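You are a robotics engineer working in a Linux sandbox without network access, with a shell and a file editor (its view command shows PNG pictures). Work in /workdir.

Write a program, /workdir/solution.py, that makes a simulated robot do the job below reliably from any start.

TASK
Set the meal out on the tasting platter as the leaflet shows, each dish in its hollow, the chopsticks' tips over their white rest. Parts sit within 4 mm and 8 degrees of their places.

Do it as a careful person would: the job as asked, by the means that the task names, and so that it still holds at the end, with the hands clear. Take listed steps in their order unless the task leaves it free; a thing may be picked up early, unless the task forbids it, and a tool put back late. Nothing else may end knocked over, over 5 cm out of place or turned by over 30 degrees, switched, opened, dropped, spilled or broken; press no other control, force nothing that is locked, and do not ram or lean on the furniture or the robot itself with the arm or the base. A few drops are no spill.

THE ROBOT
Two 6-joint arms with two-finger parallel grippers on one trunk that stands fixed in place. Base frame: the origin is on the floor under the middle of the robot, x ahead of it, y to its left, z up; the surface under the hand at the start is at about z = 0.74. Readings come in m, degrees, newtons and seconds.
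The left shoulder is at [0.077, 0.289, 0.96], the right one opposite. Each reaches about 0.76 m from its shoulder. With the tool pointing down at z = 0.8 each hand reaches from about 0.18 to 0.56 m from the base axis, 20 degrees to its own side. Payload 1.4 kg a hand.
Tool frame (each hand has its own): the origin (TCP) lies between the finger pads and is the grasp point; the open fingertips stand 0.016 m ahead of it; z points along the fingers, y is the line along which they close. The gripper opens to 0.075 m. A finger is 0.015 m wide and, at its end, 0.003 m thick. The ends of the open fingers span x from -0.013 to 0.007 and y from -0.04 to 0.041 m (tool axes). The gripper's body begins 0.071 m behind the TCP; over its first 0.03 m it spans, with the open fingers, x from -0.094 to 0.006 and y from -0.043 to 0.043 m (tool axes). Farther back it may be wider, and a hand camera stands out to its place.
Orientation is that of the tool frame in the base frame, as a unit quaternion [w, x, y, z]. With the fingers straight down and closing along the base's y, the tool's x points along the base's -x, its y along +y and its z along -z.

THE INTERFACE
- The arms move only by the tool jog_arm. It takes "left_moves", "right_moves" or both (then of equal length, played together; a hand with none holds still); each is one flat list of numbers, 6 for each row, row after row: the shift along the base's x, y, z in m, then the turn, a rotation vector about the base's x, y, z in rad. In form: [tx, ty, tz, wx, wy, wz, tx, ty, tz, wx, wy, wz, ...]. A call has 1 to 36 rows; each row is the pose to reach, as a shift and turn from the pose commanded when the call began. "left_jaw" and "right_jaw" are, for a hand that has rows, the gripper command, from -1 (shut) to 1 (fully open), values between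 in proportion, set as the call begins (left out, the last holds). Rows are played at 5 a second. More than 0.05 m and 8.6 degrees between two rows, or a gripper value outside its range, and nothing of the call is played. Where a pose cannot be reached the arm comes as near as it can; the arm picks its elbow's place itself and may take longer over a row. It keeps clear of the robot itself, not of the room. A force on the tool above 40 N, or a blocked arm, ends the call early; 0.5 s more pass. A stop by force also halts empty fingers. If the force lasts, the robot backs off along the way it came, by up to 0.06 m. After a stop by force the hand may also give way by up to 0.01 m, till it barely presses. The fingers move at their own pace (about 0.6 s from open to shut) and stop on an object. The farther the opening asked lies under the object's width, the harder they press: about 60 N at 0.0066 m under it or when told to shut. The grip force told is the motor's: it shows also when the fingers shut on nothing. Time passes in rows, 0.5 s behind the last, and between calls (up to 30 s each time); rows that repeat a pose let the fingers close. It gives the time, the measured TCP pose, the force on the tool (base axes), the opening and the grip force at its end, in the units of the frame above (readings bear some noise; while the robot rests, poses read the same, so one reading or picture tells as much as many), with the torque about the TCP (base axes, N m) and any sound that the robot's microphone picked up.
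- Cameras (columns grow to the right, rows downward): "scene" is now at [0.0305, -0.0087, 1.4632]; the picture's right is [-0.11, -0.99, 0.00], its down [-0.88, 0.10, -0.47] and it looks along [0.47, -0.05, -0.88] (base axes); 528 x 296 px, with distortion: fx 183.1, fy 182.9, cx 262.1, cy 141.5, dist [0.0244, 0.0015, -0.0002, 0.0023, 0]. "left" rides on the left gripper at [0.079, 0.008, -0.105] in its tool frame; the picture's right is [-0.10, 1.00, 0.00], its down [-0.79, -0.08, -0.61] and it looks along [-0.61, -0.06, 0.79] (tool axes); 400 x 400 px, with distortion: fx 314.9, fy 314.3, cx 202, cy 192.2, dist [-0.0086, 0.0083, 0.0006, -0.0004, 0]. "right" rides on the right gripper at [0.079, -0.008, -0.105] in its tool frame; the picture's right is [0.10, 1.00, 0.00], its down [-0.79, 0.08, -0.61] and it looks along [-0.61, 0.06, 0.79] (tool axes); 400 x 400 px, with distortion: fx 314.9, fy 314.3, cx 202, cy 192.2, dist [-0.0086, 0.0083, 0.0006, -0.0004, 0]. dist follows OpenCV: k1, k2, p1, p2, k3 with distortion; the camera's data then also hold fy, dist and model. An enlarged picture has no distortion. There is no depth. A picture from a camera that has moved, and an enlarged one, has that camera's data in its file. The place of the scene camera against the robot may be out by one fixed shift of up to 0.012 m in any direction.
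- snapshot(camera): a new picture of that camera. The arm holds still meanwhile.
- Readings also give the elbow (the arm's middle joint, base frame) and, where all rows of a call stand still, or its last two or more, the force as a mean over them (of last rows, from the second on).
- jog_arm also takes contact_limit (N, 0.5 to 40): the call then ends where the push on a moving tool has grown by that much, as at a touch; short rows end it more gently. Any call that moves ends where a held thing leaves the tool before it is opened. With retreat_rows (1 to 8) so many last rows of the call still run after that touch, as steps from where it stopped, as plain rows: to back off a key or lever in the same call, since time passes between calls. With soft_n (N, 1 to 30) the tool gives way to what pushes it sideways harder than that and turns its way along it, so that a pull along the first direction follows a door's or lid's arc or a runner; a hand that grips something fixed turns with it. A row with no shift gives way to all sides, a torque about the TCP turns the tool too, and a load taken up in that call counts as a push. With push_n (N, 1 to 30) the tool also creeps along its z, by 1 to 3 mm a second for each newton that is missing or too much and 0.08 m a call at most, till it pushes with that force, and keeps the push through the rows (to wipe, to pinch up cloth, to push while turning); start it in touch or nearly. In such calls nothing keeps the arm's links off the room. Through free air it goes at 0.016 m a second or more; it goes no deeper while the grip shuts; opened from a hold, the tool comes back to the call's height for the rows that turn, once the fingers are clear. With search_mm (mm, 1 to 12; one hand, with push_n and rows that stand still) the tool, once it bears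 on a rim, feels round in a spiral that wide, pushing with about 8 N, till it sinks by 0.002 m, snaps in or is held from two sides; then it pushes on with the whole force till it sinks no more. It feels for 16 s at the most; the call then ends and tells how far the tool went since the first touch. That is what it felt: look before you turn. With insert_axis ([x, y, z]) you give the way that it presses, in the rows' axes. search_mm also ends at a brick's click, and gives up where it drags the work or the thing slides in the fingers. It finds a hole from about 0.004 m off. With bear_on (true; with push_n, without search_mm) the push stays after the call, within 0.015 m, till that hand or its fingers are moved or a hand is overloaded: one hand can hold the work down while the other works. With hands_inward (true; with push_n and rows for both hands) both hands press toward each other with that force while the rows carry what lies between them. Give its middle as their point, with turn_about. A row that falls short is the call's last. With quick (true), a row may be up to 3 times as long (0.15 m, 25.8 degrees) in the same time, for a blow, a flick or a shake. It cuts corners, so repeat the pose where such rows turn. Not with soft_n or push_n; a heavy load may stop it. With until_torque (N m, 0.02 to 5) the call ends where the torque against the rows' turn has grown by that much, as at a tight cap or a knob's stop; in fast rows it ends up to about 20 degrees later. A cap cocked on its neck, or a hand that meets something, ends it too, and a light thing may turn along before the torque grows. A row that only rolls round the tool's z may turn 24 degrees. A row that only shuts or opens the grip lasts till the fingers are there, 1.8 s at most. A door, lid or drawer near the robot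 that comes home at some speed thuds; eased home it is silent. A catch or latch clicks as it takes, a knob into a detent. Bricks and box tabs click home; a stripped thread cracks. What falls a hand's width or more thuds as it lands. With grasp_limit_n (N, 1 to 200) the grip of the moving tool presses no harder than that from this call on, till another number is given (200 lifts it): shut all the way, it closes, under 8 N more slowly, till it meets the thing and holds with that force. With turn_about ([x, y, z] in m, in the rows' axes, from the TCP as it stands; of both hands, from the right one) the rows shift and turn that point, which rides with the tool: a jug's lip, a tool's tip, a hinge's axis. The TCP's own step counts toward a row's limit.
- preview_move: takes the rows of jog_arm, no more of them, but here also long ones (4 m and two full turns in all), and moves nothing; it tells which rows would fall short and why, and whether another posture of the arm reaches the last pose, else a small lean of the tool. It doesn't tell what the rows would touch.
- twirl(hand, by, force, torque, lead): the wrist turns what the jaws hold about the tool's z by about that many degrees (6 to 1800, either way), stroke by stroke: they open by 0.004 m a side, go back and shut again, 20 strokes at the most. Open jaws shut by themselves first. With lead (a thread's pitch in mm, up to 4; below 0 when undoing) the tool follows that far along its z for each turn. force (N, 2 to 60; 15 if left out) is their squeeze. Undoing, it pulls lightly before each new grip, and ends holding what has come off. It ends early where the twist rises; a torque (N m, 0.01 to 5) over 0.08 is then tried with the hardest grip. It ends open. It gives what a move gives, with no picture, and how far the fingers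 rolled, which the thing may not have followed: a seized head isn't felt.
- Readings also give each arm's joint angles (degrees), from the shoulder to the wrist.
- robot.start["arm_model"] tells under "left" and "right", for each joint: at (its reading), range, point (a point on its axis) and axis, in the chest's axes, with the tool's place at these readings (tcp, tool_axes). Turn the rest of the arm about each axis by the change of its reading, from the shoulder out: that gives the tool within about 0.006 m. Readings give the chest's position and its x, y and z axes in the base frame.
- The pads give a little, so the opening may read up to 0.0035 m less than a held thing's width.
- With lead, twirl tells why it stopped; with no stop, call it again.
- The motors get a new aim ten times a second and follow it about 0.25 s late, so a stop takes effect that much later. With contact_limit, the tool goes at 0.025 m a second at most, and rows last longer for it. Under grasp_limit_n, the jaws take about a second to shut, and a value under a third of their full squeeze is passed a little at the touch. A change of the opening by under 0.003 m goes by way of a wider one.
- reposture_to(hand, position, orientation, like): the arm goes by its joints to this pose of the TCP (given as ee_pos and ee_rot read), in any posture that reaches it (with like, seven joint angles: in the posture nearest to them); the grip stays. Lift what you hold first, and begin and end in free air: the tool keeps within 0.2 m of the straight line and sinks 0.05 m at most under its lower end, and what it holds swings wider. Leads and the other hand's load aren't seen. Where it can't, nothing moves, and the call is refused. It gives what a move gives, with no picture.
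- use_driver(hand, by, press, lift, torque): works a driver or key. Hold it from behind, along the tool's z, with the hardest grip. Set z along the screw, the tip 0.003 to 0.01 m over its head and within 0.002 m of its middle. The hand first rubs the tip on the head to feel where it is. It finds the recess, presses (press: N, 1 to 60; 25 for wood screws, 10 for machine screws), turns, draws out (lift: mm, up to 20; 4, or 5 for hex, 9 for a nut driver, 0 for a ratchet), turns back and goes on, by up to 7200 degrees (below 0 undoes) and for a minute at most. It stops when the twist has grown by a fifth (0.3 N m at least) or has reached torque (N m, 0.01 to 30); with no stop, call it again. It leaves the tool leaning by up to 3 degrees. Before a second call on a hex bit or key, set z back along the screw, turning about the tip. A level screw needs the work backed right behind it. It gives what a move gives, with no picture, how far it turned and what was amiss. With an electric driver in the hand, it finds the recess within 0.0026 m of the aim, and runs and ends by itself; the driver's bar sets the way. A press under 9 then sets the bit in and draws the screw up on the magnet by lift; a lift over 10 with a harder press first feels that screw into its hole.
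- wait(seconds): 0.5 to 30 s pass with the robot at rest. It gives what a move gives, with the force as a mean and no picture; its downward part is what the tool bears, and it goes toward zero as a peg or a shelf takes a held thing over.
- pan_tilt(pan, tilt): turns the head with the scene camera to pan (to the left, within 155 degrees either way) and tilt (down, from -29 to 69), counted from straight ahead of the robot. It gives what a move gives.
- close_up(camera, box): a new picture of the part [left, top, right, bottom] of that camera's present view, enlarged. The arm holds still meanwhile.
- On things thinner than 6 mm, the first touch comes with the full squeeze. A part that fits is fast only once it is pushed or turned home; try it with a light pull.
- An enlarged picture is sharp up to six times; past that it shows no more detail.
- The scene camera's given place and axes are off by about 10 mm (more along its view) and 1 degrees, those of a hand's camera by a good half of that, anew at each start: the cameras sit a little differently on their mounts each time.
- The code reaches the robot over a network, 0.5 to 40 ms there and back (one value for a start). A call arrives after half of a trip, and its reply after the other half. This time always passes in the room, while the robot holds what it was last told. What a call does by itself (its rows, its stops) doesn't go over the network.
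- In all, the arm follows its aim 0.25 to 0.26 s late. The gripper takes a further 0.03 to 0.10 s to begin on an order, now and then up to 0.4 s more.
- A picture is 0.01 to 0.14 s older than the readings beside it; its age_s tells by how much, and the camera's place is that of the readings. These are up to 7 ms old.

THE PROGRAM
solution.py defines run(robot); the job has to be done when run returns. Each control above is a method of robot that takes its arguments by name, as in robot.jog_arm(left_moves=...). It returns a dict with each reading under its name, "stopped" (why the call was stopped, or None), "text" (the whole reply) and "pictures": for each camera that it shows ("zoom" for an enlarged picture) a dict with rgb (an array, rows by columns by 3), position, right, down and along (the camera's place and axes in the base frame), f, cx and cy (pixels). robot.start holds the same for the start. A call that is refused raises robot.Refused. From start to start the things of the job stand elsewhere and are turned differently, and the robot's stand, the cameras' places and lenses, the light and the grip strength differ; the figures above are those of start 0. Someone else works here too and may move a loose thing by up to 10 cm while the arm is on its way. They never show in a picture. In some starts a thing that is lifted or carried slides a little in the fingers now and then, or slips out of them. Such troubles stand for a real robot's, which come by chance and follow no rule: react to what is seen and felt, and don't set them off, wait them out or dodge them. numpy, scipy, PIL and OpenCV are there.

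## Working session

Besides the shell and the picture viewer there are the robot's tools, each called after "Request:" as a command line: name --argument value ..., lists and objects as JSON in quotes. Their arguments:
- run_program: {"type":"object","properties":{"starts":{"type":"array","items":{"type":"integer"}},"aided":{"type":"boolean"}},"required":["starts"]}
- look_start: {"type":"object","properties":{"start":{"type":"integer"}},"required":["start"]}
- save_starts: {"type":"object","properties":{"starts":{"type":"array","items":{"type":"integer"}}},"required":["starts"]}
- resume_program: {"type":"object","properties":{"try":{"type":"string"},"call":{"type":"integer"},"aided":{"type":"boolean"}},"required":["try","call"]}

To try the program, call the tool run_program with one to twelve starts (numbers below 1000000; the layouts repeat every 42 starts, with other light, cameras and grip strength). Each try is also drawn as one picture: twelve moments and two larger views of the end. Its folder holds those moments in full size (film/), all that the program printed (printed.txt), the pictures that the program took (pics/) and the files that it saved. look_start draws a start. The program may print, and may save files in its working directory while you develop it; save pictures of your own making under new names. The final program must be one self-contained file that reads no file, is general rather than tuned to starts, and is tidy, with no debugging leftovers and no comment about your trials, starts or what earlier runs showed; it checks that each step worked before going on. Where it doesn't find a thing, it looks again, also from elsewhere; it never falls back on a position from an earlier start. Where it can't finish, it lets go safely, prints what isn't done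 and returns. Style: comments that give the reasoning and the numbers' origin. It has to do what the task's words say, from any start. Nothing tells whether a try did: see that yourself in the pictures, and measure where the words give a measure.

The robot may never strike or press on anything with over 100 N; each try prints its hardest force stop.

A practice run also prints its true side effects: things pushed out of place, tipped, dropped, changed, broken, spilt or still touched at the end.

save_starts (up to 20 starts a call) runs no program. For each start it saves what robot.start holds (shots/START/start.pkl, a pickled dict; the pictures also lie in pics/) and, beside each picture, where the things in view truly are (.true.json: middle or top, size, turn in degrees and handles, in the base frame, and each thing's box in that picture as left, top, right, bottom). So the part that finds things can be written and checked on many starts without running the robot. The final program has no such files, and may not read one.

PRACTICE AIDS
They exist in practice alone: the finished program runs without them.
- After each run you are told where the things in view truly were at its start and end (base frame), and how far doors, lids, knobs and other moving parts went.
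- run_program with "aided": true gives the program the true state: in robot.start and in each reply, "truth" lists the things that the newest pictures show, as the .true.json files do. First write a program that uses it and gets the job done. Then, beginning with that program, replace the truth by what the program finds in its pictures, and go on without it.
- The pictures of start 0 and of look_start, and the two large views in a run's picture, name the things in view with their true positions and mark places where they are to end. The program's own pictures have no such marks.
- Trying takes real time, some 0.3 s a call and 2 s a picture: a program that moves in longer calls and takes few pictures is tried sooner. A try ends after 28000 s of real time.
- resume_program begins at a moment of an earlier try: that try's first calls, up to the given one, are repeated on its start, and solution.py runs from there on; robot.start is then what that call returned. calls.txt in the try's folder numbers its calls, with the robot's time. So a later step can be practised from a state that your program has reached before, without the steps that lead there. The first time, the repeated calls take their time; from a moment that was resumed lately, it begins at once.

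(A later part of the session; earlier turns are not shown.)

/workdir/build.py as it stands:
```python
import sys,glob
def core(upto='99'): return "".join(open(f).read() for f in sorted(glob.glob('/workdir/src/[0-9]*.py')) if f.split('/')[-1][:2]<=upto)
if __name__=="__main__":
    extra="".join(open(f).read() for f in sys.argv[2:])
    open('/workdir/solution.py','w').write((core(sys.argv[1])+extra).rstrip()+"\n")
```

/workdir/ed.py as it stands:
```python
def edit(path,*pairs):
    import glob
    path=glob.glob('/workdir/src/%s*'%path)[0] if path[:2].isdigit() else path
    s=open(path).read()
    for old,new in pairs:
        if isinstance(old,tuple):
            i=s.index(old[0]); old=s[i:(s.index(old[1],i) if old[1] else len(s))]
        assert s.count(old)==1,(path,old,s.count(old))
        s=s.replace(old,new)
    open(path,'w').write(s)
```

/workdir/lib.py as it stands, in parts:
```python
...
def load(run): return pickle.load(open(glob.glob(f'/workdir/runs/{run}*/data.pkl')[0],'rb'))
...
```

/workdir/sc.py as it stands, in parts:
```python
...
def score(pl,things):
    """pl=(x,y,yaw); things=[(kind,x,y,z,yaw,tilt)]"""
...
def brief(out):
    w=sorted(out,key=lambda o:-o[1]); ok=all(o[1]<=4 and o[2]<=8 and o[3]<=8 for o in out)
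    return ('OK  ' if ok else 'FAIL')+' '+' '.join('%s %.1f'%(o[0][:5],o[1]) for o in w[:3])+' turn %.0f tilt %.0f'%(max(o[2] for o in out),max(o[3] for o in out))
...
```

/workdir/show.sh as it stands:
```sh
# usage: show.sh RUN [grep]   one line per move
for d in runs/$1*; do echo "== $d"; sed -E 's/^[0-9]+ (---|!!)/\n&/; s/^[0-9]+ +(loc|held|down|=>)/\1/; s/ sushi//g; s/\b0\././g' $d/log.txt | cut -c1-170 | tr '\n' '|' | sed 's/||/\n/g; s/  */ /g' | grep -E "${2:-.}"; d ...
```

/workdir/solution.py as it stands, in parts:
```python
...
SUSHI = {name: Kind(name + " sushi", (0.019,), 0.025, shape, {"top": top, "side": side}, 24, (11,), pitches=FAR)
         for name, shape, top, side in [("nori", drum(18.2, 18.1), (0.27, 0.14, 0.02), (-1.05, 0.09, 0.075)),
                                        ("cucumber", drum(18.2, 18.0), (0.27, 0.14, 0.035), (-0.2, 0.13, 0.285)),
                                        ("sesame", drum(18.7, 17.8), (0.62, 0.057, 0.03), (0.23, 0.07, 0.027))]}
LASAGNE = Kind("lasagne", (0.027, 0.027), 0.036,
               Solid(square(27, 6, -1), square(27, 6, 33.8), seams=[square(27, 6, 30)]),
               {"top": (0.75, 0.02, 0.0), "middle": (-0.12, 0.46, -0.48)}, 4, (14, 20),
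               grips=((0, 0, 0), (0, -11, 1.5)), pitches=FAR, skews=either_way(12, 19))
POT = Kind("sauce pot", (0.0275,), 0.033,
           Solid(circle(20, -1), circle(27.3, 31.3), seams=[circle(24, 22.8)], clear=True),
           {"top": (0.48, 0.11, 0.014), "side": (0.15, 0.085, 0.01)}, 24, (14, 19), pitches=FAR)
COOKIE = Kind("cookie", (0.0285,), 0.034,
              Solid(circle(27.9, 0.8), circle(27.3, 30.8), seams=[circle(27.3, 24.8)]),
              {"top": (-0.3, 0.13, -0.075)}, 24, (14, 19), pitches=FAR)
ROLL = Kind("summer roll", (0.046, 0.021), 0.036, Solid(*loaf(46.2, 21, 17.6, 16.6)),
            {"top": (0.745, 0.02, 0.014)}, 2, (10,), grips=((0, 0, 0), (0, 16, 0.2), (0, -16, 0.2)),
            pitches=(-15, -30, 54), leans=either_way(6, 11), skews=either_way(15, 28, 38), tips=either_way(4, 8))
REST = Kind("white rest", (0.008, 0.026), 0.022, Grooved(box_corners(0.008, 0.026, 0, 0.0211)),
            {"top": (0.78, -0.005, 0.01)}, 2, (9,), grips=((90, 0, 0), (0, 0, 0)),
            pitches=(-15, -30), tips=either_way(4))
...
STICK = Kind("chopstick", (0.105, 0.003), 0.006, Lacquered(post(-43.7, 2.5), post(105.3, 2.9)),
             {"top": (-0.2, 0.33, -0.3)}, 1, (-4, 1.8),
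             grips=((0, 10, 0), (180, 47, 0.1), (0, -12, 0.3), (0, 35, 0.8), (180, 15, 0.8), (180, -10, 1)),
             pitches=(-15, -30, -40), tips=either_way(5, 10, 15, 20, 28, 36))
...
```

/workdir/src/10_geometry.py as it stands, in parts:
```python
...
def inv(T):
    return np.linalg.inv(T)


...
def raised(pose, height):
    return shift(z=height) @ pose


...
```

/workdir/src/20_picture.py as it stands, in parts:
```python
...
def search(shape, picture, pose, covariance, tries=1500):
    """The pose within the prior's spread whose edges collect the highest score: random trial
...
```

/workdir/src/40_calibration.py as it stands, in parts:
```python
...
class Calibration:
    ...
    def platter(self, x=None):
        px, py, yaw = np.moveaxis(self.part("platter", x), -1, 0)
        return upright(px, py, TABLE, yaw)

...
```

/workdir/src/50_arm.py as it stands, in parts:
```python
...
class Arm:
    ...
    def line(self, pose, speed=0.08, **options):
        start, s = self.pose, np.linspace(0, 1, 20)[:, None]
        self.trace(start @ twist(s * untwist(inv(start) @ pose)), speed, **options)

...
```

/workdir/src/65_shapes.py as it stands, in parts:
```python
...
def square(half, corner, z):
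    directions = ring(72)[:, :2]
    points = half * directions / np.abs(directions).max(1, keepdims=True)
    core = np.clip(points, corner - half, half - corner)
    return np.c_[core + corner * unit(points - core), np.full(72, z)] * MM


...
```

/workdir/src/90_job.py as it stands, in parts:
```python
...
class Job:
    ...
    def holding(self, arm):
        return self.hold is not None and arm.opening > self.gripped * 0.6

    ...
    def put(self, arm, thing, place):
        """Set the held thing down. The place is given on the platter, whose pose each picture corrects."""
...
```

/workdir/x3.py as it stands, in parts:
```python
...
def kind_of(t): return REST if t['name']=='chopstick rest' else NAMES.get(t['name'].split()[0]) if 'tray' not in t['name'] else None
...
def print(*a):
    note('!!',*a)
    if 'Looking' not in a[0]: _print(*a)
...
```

```bash
cd /workdir && cat > /tmp/e.py <<'EOF'
from ed import edit
edit('90',("""        if self.holding(arm):
            try:
                arm.line(raised(arm.pose, 0.015), 0.04)
                return self.put(arm, thing, inv(self.cal.platter()) @ origin)
""","""        if self.holding(arm):
            # Meanwhile, fingers that have lost the thing have the time to shut.
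            with suppress(Trouble):
                arm.line(raised(arm.pose, 0.015), 0.02)
        if self.holding(arm):
            try:
                return self.put(arm, thing, inv(self.cal.platter()) @ origin)
"""))
EOF
PYTHONPATH=. python3 /tmp/e.py; cat > t7.py <<'EOF'
from sc import *
import collections
E=collections.defaultdict(list); S=collections.defaultdict(list)
for d in sorted(glob.glob('runs/0[12]*')):
    if int(d[5:8])<17 or d[5:8] in('025','026'): continue
    try: D=pickle.load(open(d+'/data.pkl','rb')); T=[x for x in D if x['tag']=='pano'][-1]['truth']
    except Exception: continue
    if not T: continue
    pl=[t for t in T if t['name']=='tasting platter'][0]
    for o in score((*pl['centre'][:2],pl['yaw']),[(kind_of(t),*t['centre'],t['yaw'],t['tilt']) for t in T if kind_of(t)]):
        if o[1]<10: E[o[0]].append(o[1])
        if 2.8<o[1]<10: print(d,o[0],round(o[1],1))
    for l in open(d+'/log.txt'):
        if ' --- ' in l: name=l.split()[2]
        m=re.search(r'seen \[(.*?)\].*true \[(.*?)\] tilt (\d+)',l)
        if m:
            a,b=(np.array(x.split(),float) for x in m.groups()[:2])
            if np.linalg.norm(b)<6: S[name].append(np.r_[a,b])
for k,v in E.items(): print(k,len(v),'rms %.2f max %.1f'%(np.sqrt(np.mean(np.square(v))),max(v)))
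for k,v in S.items():
    v=np.array(v); e=v[:,:3]-v[:,3:]; print(k,len(v),'seen-true mean',e.mean(0).round(2),'sd',e.std(0).round(2),'true mean',v[:,3:].mean(0).round(2),'sd',v[:,3:].std(0).round(2),'seen sd',v[:,:3].std(0).round(2))
EOF
OMP_NUM_THREADS=1 python3 t7.py
```

```text
runs/018_start8 lasagne 3.6
runs/018_start8 sauce pot 2.9
runs/018_start8 chopstick 3.0
runs/019_start15 cucumber sushi 3.0
runs/020_start11 chopstick 5.5
runs/020_start11 chopstick 5.6
runs/027_start59 lasagne 3.3
lasagne 38 rms 1.47 max 3.6
sauce pot 38 rms 1.63 max 2.9
cookie 38 rms 1.38 max 2.7
summer roll 39 rms 1.17 max 2.5
nori sushi 75 rms 1.45 max 2.4
cucumber sushi 72 rms 1.34 max 3.0
sesame sushi 70 rms 1.28 max 2.5
white rest 34 rms 1.29 max 2.4
chopstick 68 rms 1.62 max 5.6
sauce 41 seen-true mean [-1.06 -0.15  0.62] sd [0.66 0.58 0.33] true mean [ 0.12  0.26 -0.62] sd [1.11 0.96 0.33] seen sd [0.87 0.75 0.  ]
lasagne 39 seen-true mean [ 0.48 -0.33 -0.06] sd [0.63 0.59 0.05] true mean [-0.49  0.28  0.  ] sd [1.26 0.91 0.  ] seen sd [1.21 0.76 0.05]
cookie 39 seen-true mean [-0.31  0.57 -0.07] sd [0.64 0.65 0.47] true mean [ 0.38 -0.47  0.08] sd [1.09 1.06 0.47] seen sd [1.03 1.17 0.02]
summer 59 seen-true mean [-0.25  0.    0.  ] sd [1.56 0.49 0.  ] true mean [0.02 0.35 0.  ] sd [1.33 1.3  0.  ] seen sd [1.96 1.25 0.  ]
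nori 75 seen-true mean [-0.1  -0.31  0.5 ] sd [0.7  0.72 0.  ] true mean [-0.29  0.03 -0.5 ] sd [1.14 0.95 0.  ] seen sd [0.98 0.96 0.  ]
cucumber 78 seen-true mean [-0.12 -0.18  0.5 ] sd [0.84 1.07 0.  ] true mean [ 0.08 -0.28 -0.5 ] sd [0.99 0.96 0.  ] seen sd [1.   1.32 0.  ]
sesame 70 seen-true mean [0.07 0.14 0.5 ] sd [0.67 0.48 0.  ] true mean [ 0.07  0.09 -0.5 ] sd [0.72 0.93 0.  ] seen sd [0.79 0.76 0.  ]
white 34 seen-true mean [ 0.63 -0.15  0.  ] sd [0.72 0.63 0.  ] true mean [-0.69  0.47  0.  ] sd [0.84 0.82 0.  ] seen sd [0.53 0.73 0.  ]
chopstick 96 seen-true mean [-0.97  0.7   0.53] sd [1.03 0.75 1.69] true mean [-0.35  0.32 -0.61] sd [0.77 1.53 1.66] seen sd [1.33 1.68 0.08]
```

```bash
cd /workdir && OMP_NUM_THREADS=1 python3 sc.py 020_start11; bash show.sh 020_start11 'chopstick|white' | cut -c1-420; grep -c inject runs/020_start11/solution.py; tail -2 runs/020_start11/printed.txt
```

```text
020_start11 FAIL white 343.7 sesam 53.0 chops 5.6 turn 55 tilt 5 | moves 32 relay 1 round 36 astray 0
      59 survey white  [63.4 447.3 0.0] 0 MISSING nori sushi sesame sushi sauce pot
      122 survey white  [63.4 447.5 0.0] 0 MISSING sesame sushi
      186 survey lasagn [2.0 0.2 -2.1] 0 white  [63.5 447.6 0.0] 0 MISSING sesame sushi
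      249 survey white  [63.3 447.5 0.0] 0 MISSING sesame sushi
      279 survey white  [63.3 447.5 0.0] 0 MISSING sesame sushi
      310 survey white  [63.4 447.5 0.0] 0 MISSING sesame sushi
      338 survey white  [63.3 447.5 0.0] 0 MISSING sesame sushi
      368 survey white  [63.3 447.5 0.0] 0 MISSING sesame sushi
      395 survey white  [63.2 447.4 0.0] 0 MISSING sesame sushi
      422 survey white  [63.3 447.4 0.0] 0 MISSING sesame sushi
      cucumber 422   => seen [1.3 -1.5 0.0] 0d true [1.1 -2.6 -0.5] tilt 0
      449 survey white  [63.2 447.4 -0.0] 0 MISSING sesame sushi
      453 !! Looking again: the white rest is not where it was
      462 survey MISSING sesame sushi white rest
      489 survey chopst [-2.6 2.0 5.0] 5 white  [63.2 447.3 0.0] 0 MISSING sesame sushi
      chopstick 489   => seen [-3.1 0.7 -0.0] 2d true [-0.5 -1.3 -5.0] tilt 5
      495 !! Looking again: the white rest is not where it was
      504 survey cucumb [0.1 -2.2 0.5] 0 chopst [-2.6 2.0 5.0] 5 MISSING sesame sushi white rest
      529 survey chopst [-2.5 1.3 5.0] 5 white  [63.1 447.6 0.0] 0 MISSING sesame sushi
      chopstick 529   => seen [-4.0 -1.0 -0.0] 3d true [-1.5 -2.3 -5.0] tilt 5
      533 !! Looking again: the white rest is not where it was
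      542 survey chopst [-2.5 1.3 5.0] 5 white  [63.2 448.0 0.0] 0 MISSING sesame sushi
      548 !! Looking again: the white rest is not where it was
      557 survey chopst [-2.5 1.3 5.0] 5 MISSING sesame sushi white rest
      582 survey chopst [-2.9 0.3 5.0] 5 MISSING sesame sushi white rest
      chopstick 582   => seen [-4.4 -3.0 -0.0] 2d true [-1.5 -3.3 -5.0] tilt 5
      608 survey chopst [-3.1 -0.5 5.0] 5 MISSING sesame sushi white rest
      chopstick 608   => seen [-4.6 -1.8 -0.0] 3d true [-1.5 -1.3 -5.0] tilt 5
      636 survey chopst [-2.6 0.1 5.0] 5 white  [63.2 447.5 0.0] 0 MISSING sesame sushi
      chopstick 636   => seen [-4.1 -2.3 -0.0] 3d true [-1.5 -2.3 -5.0] tilt 5
      640 !! Looking again: the white rest is not where it was
      649 survey chopst [-2.6 0.1 5.0] 5 MISSING sesame sushi white rest
      677 survey chopst [-3.0 0.3 5.0] 5 MISSING sesame sushi white rest
      chopstick 677   => seen [-4.5 -3.0 -0.0] 2d true [-1.5 -3.3 -5.0] tilt 5
      705 survey chopst [-3.5 2.2 5.0] 5 MISSING sesame sushi white rest
      chopstick 705   => seen [-3.0 -1.2 -0.0] 2d true [0.5 -3.3 -5.0] tilt 5
      732 survey chopst [-3.5 1.6 5.0] 5 chopst [-3.5 2.2 5.0] 5 MISSING sesame sushi white rest
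      chopstick 732   => seen [-4.0 1.4 -0.0] 2d true [-0.5 -0.3 -5.0] tilt 5
      757 survey chopst [-3.8 1.5 5.0] 5 chopst [-3.5 2.1 5.0] 5 MISSING sesame sushi white rest
      chopstick 757   => seen [-4.3 0.2 -0.0] 3d true [-0.5 -1.2 -5.0] tilt 5
      782 survey chopst [-3.6 0.1 5.0] 5 chopst [-3.5 2.1 5.0] 5 MISSING sesame sushi white rest
      chopstick 782   => seen [-4.1 -2.1 -0.0] 3d true [-0.5 -2.2 -5.0] tilt 5
      807 survey chopst [-3.6 0.1 5.0] 5 chopst [-3.5 2.2 5.0] 5 white  [63.1 447.5 0.0] 0 MISSING sesame sushi
      chopstick 807   => seen [-5.1 -2.1 -0.0] 3d true [-1.5 -2.2 -5.0] tilt 5
      811 !! Looking again: the white rest is not where it was
      820 survey chopst [-3.6 0.1 5.0] 5 chopst [-3.4 2.2 5.0] 5 MISSING sesame sushi white rest
      846 survey chopst [-3.6 -0.5 5.0] 5 chopst [-3.5 2.2 5.0] 5 MISSING sesame sushi white rest
      chopstick 846   => seen [-4.1 -2.7 -0.0] 3d true [-0.5 -2.2 -5.0] tilt 5
      871 survey chopst [-3.3 -0.4 5.0] 5 chopst [-3.5 2.1 5.0] 5 white  [63.2 447.3 0.0] 0 MISSING sesame sushi
      chopstick 871   => seen [-4.8 -1.6 -0.0] 3d true [-1.5 -1.2 -5.0] tilt 5
      875 !! Looking again: the white rest is not where it was
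      884 survey chopst [-3.3 -0.3 5.0] 5 chopst [-3.5 2.2 5.0] 5 MISSING sesame sushi white rest
      909 survey cucumb [0.1 -2.1 0.5] 0 chopst [-3.0 -0.1 5.0] 5 chopst [-3.5 2.1 5.0] 5 MISSING sesame sushi white rest
      chopstick 909   => seen [-4.5 -2.4 -0.0] 3d true [-1.5 -2.2 -5.0] tilt 5
      935 survey chopst [-3.2 -0.5 5.0] 5 chopst [-3.5 2.1 5.0] 5 MISSING sesame sushi white rest
      chopstick 935   => seen [-4.7 -2.7 -0.0] 3d true [-1.5 -2.2 -5.0] tilt 5
      935 !! Not done: sesame sushi, white rest, chopstick
== runs/020_start11
59 survey white [63.4 447.3 .0] 0 MISSING nori sesame sauce pot|61 round|64 round|67 round|70 round|73 round sesame [-1.0 -1.8 .5]|76 round|79 round|82 round|85 round nori [-.9 -2.5 .5] nori [-1.2 -1.7 .5]|88 round sauce pot [-.6 1.3 .6]|91 round|94 round
94 --- sauce pot [59.3 -36.6] 2.69 right tilt 40|loc .88 [-.6 2.0 -.8]|loc .86 [.1 2.1 -1.0]|held .84 .84 d [-.8 .1 .5] e [.6 2.0 -2.1] 1 |held .89 .89 d [-.6 .1 -.3] e [-.4 -.6 -.5] 1 |down [.5 -1.4 -.9] F 2.50 tilt 41|122 survey white [63.4 447.5 .0] 0 MISSING sesame|=> seen [.1 -.7 .0] 0d true [.9 -.5 -.5] tilt 0|124 round|127 round|130 round|133 round|136 round|139 round|142 round|145 round|148 round|151 round|15
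157 --- lasagne [44.9 -41.4] 2.75 right tilt 10|loc .96 [.1 2.7 -.9]|loc .95 [.5 3.1 -1.2]|held .96 .96 d [-.5 .3 -.4] e [1.7 2.7 -1.1] 1 |168 RELAY/BACK [40.1 -8.0 76.2]|held .96 .96 d [-.5 .4 -.3] e [.5 1.6 .1] 0 |down [-.9 .1 1.6] F 3.30 tilt 10|186 survey lasagn [2.0 .2 -2.1] 0 white [63.5 447.6 .0] 0 MISSING sesame|=> seen [-150.2 -270.1 2.9] 31d true [-152.3 -270.2 5.0] tilt 0|188 round|191 round|194 round|197 
221 --- lasagne [40.1 -8.1] .31 left tilt 10|loc .95 [.6 -.0 -.6]|loc .96 [.4 .0 -.3]|held .93 .93 d [-.3 -.1 -.5] e [.7 .6 -.3] 1 |held .85 .88 d [-.3 -.1 -.6] e [1.3 -.4 -.7] 0 |down [-1.1 .7 -.4] F 1.30 tilt 10|249 survey white [63.3 447.5 .0] 0 MISSING sesame|=> seen [-1.1 .9 -.0] 0d true [-2.3 .7 .0] tilt 0
249 --- cookie [37.5 -28.2] .67 right tilt 20|loc .88 [.1 1.1 -.3]|loc .80 [1.3 1.3 -.0]|held .89 .89 d [-.3 .1 -.1] e [1.0 1.4 -.7] 0 |held .89 .91 d [-.3 .1 -.0] e [-.1 .3 .2] 1 |held .85 .85 d [-.2 .2 -.1] e [-.2 -.0 -.2] 1 |down [.7 .8 .7] F 2.60 tilt 20|279 survey white [63.3 447.5 .0] 0 MISSING sesame|=> seen [.3 1.0 .0] 0d true [1.3 .9 .0] tilt 0
279 --- summer roll [48.7 -21.2] 2.41 right tilt 28|loc .97 [.0 1.8 .4]|loc .94 [-.3 1.7 .4]|held .86 .98 d [-.4 -.3 -.2] e [-1.1 1.4 .1] 1 |held .82 .91 d [-.3 -.3 -.1] e [.2 -1.1 -.2] 1 |held .85 .89 d [-.3 -.4 .0] e [.2 -1.0 .6] 0 |down [.7 -.6 .7] F 2.10 tilt 28|310 survey white [63.4 447.5 .0] 0 MISSING sesame|=> seen [1.2 1.1 -.0] 0d true [1.1 1.3 .0] tilt 0
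310 --- nori [68.5 31.3] 2.09 left tilt 35|loc .98 [-1.6 -1.4 -.4]|loc 1.00 [-.3 -1.3 -.7]|held 1.00 1.00 d [-.3 -.1 -.2] e [.5 -1.7 -1.1] 0 |held 1.00 .98 d [-.2 -.1 -.0] e [.1 .6 .1] 0 |down [.0 -.4 .1] F 3.00 tilt 36|338 survey white [63.3 447.5 .0] 0 MISSING sesame|=> seen [.6 -1.1 .0] 0d true [.3 -.6 -.5] tilt 0
338 --- nori [67.9 41.4] 2.22 left tilt 35|loc .95 [-.5 -1.6 -.6]|loc .95 [.5 -1.6 -1.0]|held .91 .91 d [-.1 -.1 .1] e [.8 -1.5 -1.6] 1 |held .93 .98 d [-.0 -.3 .1] e [-1.0 1.7 .6] 0 |down [.1 .5 -.2] F .80 tilt 35|368 survey white [63.3 447.5 .0] 0 MISSING sesame|=> seen [1.5 -.8 .0] 0d true [.9 -1.4 -.5] tilt 0
368 --- cucumber [45.5 51.4] .05 left tilt 0|loc .98 [1.2 -.6 .3]|loc .96 [1.8 -1.0 .0]|held 1.00 1.00 d [.3 .0 .2] e [1.6 -2.0 -1.4] 0 |held .95 .95 d [.4 .2 .6] e [.4 .3 .1] 1 |down [-.3 -.6 .3] F 2.50 tilt 0|395 survey white [63.2 447.4 .0] 0 MISSING sesame|=> seen [-.5 -1.6 .0] 0d true [-.5 .2 -.5] tilt 0
395 --- cucumber [53.8 37.9] .71 left tilt 20|loc .95 [-.6 -1.4 .6]|loc .92 [-.1 -1.0 .2]|held 1.00 1.00 d [-.2 -.1 -.4] e [-.5 -.4 -1.0] 0 |held .98 .98 d [-.2 -.1 -.3] e [-.7 2.4 1.2] 1 |down [.1 -.3 .5] F 2.80 tilt 20|422 survey white [63.3 447.4 .0] 0 MISSING sesame|=> seen [1.3 -1.5 .0] 0d true [1.1 -2.6 -.5] tilt 0
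422 --- sesame [54.9 50.0] .62 left tilt 0|loc .85 [2.6 .1 -.2]|loc .82 [1.9 -.4 -.3]|held .82 .79 d [-.4 -.5 .1] e [2.8 -.9 -.6] 0 |held .75 .89 d [-.0 -.1 .2] e [-.4 1.0 1.5] 1 |down [.1 -.1 .8] F 2.90 tilt 0|449 survey white [63.2 447.4 -.0] 0 MISSING sesame|=> seen [.7 -.4 .0] 0d true [-.4 -1.0 -.5] tilt 0
449 --- white rest [32.8 23.6] .36 left tilt 0|loc .47 [63.2 447.4 -.0]|452 back_off open 32.70 [32.4 23.5 83.4]
453 !! Looking again: the white rest is not where it was|462 survey MISSING sesame white rest
462 --- chopstick [28.6 2.7] .18 left tilt 0|loc 1.00 [.2 1.7 -.5]|loc 1.00 [.4 1.0 -.2]|held .78 .89 d [-.6 -.2 -.4] e [.5 1.2 -.7] 0 |held .98 1.00 d [-.5 -.2 -.4] e [.2 -.1 -.2] 1 |down [.4 -.5 -1.3] F .80 tilt 0|489 survey chopst [-2.6 2.0 5.0] 5 white [63.2 447.3 .0] 0 MISSING sesame|=> seen [-3.1 .7 -.0] 2d true [-.5 -1.3 -5.0] tilt 5
489 --- white rest [32.8 23.6] .84 left tilt 0|loc .57 [70.8 450.5 .6]|loc .47 [70.8 450.5 .6]|494 back_off open 31.60 [33.3 23.8 78.5]
495 !! Looking again: the white rest is not where it was|504 survey cucumb [.1 -2.2 .5] 0 chopst [-2.6 2.0 5.0] 5 MISSING sesame white rest
504 --- chopstick [38.5 6.5] .12 left tilt 0|loc 1.00 [1.0 2.5 5.3]|loc 1.00 [1.2 2.7 4.8]|held 1.00 1.00 d [-.1 .2 -.0] e [1.4 2.0 4.7] 5 |held 1.00 1.00 d [-.1 .3 -.0] e [.5 2.2 5.1] 5 |down [.2 .1 .3] F 2.70 tilt 0|529 survey chopst [-2.5 1.3 5.0] 5 white [63.1 447.6 .0] 0 MISSING sesame|=> seen [-4.0 -1.0 -.0] 3d true [-1.5 -2.3 -5.0] tilt 5
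529 --- white rest [32.7 23.6] 2.72 left tilt 20|loc .52 [63.2 447.5 .0]|532 back_off open 32.60 [30.7 23.6 83.3]
533 !! Looking again: the white rest is not where it was|542 survey chopst [-2.5 1.3 5.0] 5 white [63.2 448.0 .0] 0 MISSING sesame
542 --- white rest [32.8 23.6] 2.71 left tilt 20|loc .64 [62.5 453.1 .2]|loc .36 [62.5 453.3 .2]|547 back_off open 32.60 [32.1 24.3 78.5]
548 !! Looking again: the white rest is not where it was|557 survey chopst [-2.5 1.3 5.0] 5 MISSING sesame white rest
557 --- chopstick [38.4 6.4] .12 left tilt 0|loc 1.00 [1.1 2.1 5.4]|loc 1.00 [1.3 2.2 5.1]|held 1.00 1.00 d [.3 .3 .2] e [1.6 2.1 5.1] 5 |held 1.00 1.00 d [.3 .3 .2] e [.9 1.9 5.0] 4 |down [-.4 -.8 .4] F 2.20 tilt 0|582 survey chopst [-2.9 .3 5.0] 5 MISSING sesame white rest|=> seen [-4.4 -3.0 -.0] 2d true [-1.5 -3.3 -5.0] tilt 5
582 --- chopstick [38.4 6.2] .12 left tilt 0|loc .99 [.6 2.2 5.2]|loc 1.00 [.7 2.6 5.1]|held 1.00 1.00 d [.3 .2 .2] e [.7 2.5 5.3] 5 |held 1.00 1.00 d [.2 .2 .2] e [1.0 2.1 4.6] 5 |down [-.6 .5 -.0] F 2.70 tilt 0|608 survey chopst [-3.1 -.5 5.0] 5 MISSING sesame white rest|=> seen [-4.6 -1.8 -.0] 3d true [-1.5 -1.3 -5.0] tilt 5
608 --- chopstick [38.3 6.3] .12 left tilt 0|loc 1.00 [.2 1.6 5.3]|loc 1.00 [.4 1.7 5.1]|held 1.00 1.00 d [.1 .3 .1] e [.5 2.4 4.3] 5 |held 1.00 1.00 d [.1 .3 .1] e [1.0 2.2 5.2] 5 |held 1.00 1.00 d [.2 .3 .1] e [.8 2.8 4.4] 4 |down [-.0 .3 .3] F 2.00 tilt 0|636 survey chopst [-2.6 .1 5.0] 5 white [63.2 447.5 .0] 0 MISSING sesame|=> seen [-4.1 -2.3 -.0] 3d true [-1.5 -2.3 -5.0] tilt 5
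636 --- white rest [32.8 23.6] 3.69 left tilt 15|loc .53 [63.3 447.4 .0]|639 back_off open 32.60 [33.9 23.6 83.6]
640 !! Looking again: the white rest is not where it was|649 survey chopst [-2.6 .1 5.0] 5 MISSING sesame white rest
649 --- chopstick [38.4 6.3] .12 left tilt 0|loc 1.00 [.8 2.1 5.3]|loc .99 [1.1 2.2 4.9]|held 1.00 1.00 d [-.8 .2 -.4] e [.9 2.3 5.1] 5 |held 1.00 1.00 d [-.9 .2 -.4] e [1.5 2.0 4.9] 4 |held 1.00 1.00 d [-.9 .2 -.4] e [.5 2.2 4.8] 4 |down [-.3 -.1 .8] F 2.70 tilt 0|677 survey chopst [-3.0 .3 5.0] 5 MISSING sesame white rest|=> seen [-4.5 -3.0 -.0] 2d true [-1.5 -3.3 -5.0] tilt 5
677 --- chopstick [38.3 6.2] .12 left tilt 0|loc 1.00 [.5 2.6 5.3]|loc 1.00 [.7 2.7 4.8]|held 1.00 1.00 d [-.5 .3 -.3] e [.4 1.9 4.4] 5 |held 1.00 1.00 d [-.5 .2 -.3] e [1.9 1.5 4.8] 4 |held 1.00 1.00 d [-.5 .2 -.3] e [1.0 2.2 4.5] 3 |down [1.0 -.9 .8] F 2.80 tilt 0|705 survey chopst [-3.5 2.2 5.0] 5 MISSING sesame white rest|=> seen [-3.0 -1.2 -.0] 2d true [.5 -3.3 -5.0] tilt 5
705 --- chopstick [31.0 2.7] .11 left tilt 0|loc 1.00 [.3 1.5 -.6]|loc .91 [.3 1.1 -.4]|held .76 .89 d [-.7 -.2 -.5] e [.3 .6 -.4] 0 |held .78 .98 d [-.0 .0 -1.5] e [.9 1.2 1.2] 2 SLID|down [.1 .0 -1.2] F 1.30 tilt 2|732 survey chopst [-3.5 1.6 5.0] 5 chopst [-3.5 2.2 5.0] 5 MISSING sesame white rest|=> seen [-4.0 1.4 -.0] 2d true [-.5 -.3 -5.0] tilt 5
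732 --- chopstick [40.8 6.6] .26 left tilt 0|loc 1.00 [.4 1.7 5.2]|loc 1.00 [.7 2.3 4.9]|held .98 1.00 d [-.1 .2 .0] e [1.0 2.4 4.4] 6 |held 1.00 1.00 d [-.1 .2 .0] e [1.0 2.3 4.8] 4 |down [-.2 .5 -.2] F 1.20 tilt 0|757 survey chopst [-3.8 1.5 5.0] 5 chopst [-3.5 2.1 5.0] 5 MISSING sesame white rest|=> seen [-4.3 .2 -.0] 3d true [-.5 -1.2 -5.0] tilt 5
757 --- chopstick [40.8 6.5] .29 left tilt 0|loc 1.00 [-.1 1.9 5.3]|loc 1.00 [.1 1.9 5.0]|held 1.00 1.00 d [-.6 .2 -.3] e [.5 1.9 5.3] 5 |held 1.00 1.00 d [-.6 .2 -.3] e [.1 2.4 5.3] 5 |down [-.3 .0 .6] F 2.00 tilt 0|782 survey chopst [-3.6 .1 5.0] 5 chopst [-3.5 2.1 5.0] 5 MISSING sesame white rest|=> seen [-4.1 -2.1 -.0] 3d true [-.5 -2.2 -5.0] tilt 5
782 --- chopstick [40.8 6.3] .29 left tilt 0|loc 1.00 [.1 2.0 5.2]|loc 1.00 [.5 3.1 5.0]|held .93 1.00 d [-1.2 .2 -.7] e [.2 2.1 5.2] 6 |held 1.00 1.00 d [-1.3 .2 -.7] e [.7 2.7 5.0] 4 |down [-.7 .3 .5] F 2.60 tilt 0|807 survey chopst [-3.6 .1 5.0] 5 chopst [-3.5 2.2 5.0] 5 white [63.1 447.5 .0] 0 MISSING sesame|=> seen [-5.1 -2.1 -.0] 3d true [-1.5 -2.2 -5.0] tilt 5
807 --- white rest [32.7 23.6] 5.62 left tilt 15|loc .52 [63.1 447.5 .0]|810 back_off open 31.50 [34.0 23.6 83.5]
811 !! Looking again: the white rest is not where it was|820 survey chopst [-3.6 .1 5.0] 5 chopst [-3.4 2.2 5.0] 5 MISSING sesame white rest
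820 --- chopstick [40.7 6.3] .46 left tilt 0|loc 1.00 [.1 2.2 5.2]|loc 1.00 [.5 3.1 4.6]|held .98 .98 d [-.5 .2 -.2] e [.9 1.8 4.2] 5 |held .98 .98 d [-.5 .2 -.3] e [.5 1.9 3.5] 4 |down [-.5 -.5 -.7] F 2.00 tilt 0|846 survey chopst [-3.6 -.5 5.0] 5 chopst [-3.5 2.2 5.0] 5 MISSING sesame white rest|=> seen [-4.1 -2.7 -.0] 3d true [-.5 -2.2 -5.0] tilt 5
846 --- chopstick [40.8 6.2] .29 left tilt 0|loc 1.00 [.1 1.4 5.2]|loc 1.00 [.3 1.7 4.7]|held .74 .76 d [.2 .1 .2] e [1.1 2.2 3.5] 5 |held .98 1.00 d [.2 .1 .1] e [.6 1.8 3.4] 4 |down [-.8 .4 -.4] F .80 tilt 0|871 survey chopst [-3.3 -.4 5.0] 5 chopst [-3.5 2.1 5.0] 5 white [63.2 447.3 .0] 0 MISSING sesame|=> seen [-4.8 -1.6 -.0] 3d true [-1.5 -1.2 -5.0] tilt 5
871 --- white rest [32.8 23.6] 5.65 left tilt 15|loc .48 [63.2 447.3 .0]|874 back_off open 32.20 [34.0 23.5 83.6]
875 !! Looking again: the white rest is not where it was|884 survey chopst [-3.3 -.3 5.0] 5 chopst [-3.5 2.2 5.0] 5 MISSING sesame white rest
884 --- chopstick [40.7 6.3] .38 left tilt 0|loc 1.00 [.4 1.8 5.2]|loc 1.00 [.6 1.8 4.8]|held 1.00 1.00 d [-.8 .2 -.4] e [.2 1.3 4.9] 5 |held .98 .98 d [-.8 .3 -.4] e [.9 1.9 5.2] 4 |down [.3 .3 .9] F 3.00 tilt 0|909 survey cucumb [.1 -2.1 .5] 0 chopst [-3.0 -.1 5.0] 5 chopst [-3.5 2.1 5.0] 5 MISSING sesame white rest|=> seen [-4.5 -2.4 -.0] 3d true [-1.5 -2.2 -5.0] tilt 5
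909 --- chopstick [40.7 6.2] .35 left tilt 0|loc 1.00 [.7 1.9 5.2]|loc 1.00 [.9 2.2 5.0]|held 1.00 1.00 d [.3 .2 .2] e [.9 2.2 4.4] 5 |held 1.00 1.00 d [.3 .3 .2] e [1.0 1.6 3.9] 4 |down [-.2 -.6 .3] F 2.40 tilt 0|935 survey chopst [-3.2 -.5 5.0] 5 chopst [-3.5 2.1 5.0] 5 MISSING sesame white rest|=> seen [-4.7 -2.7 -.0] 3d true [-1.5 -2.2 -5.0] tilt 5
935 !! Not done: sesame, white rest, chopstick|
1
Not done: sesame sushi, white rest, chopstick
```

```bash
cd /workdir && cp -r src src_bak3 && python3 build.py 90 && python3 -c "import solution" && grep -n -i "truth\|open(\|pickle\|debug\|trial" solution.py | head; md5sum solution.py; cat > us.py <<'EOF'
"""score of unaided runs from pasted end positions: start | platter x y yaw | thing x y z [yaw] ... (mm)"""
from sc import *
K={'n':SUSHI['nori'],'c':SUSHI['cucumber'],'s':SUSHI['sesame'],'L':LASAGNE,'P':POT,'R':ROLL,'K':COOKIE,'W':REST,'S':STICK}
Z={'n':771,'c':771,'s':771,'L':777,'P':774,'R':777,'K':776,'W':770,'S':780}
for line in sys.stdin:
    if not line.strip(): continue
    st,pl,*th=[p.split() for p in line.split(',')]; pl=np.array(pl,float)*(1e-3,1e-3,1)
    print(st[0],brief(score(pl,[(K[t[0]],float(t[1])/1e3,float(t[2])/1e3,Z[t[0]]/1e3,float(t[3]) if len(t)>3 else 0,0) for t in th])))
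EOF
```

```text
335:    """The pose within the prior's spread whose edges collect the highest score: random trial
350:        trial = np.r_[best, best[rng.integers(len(best), size=tries)] + scale * rng.normal(size=(tries, 6))]
351:        columns = np.clip(np.round((trial @ J.T - edges.offsets[0]) / STEP), 0, evidence.shape[1] - 1)
352:        merit = evidence[rows, columns.astype(int)].mean(1) - 0.006 * (trial ** 2).sum(1)
353:        best = trial[np.argsort(-merit)[:30]]
375e997198feb35ca03ded65b7fa3e82  solution.py
```

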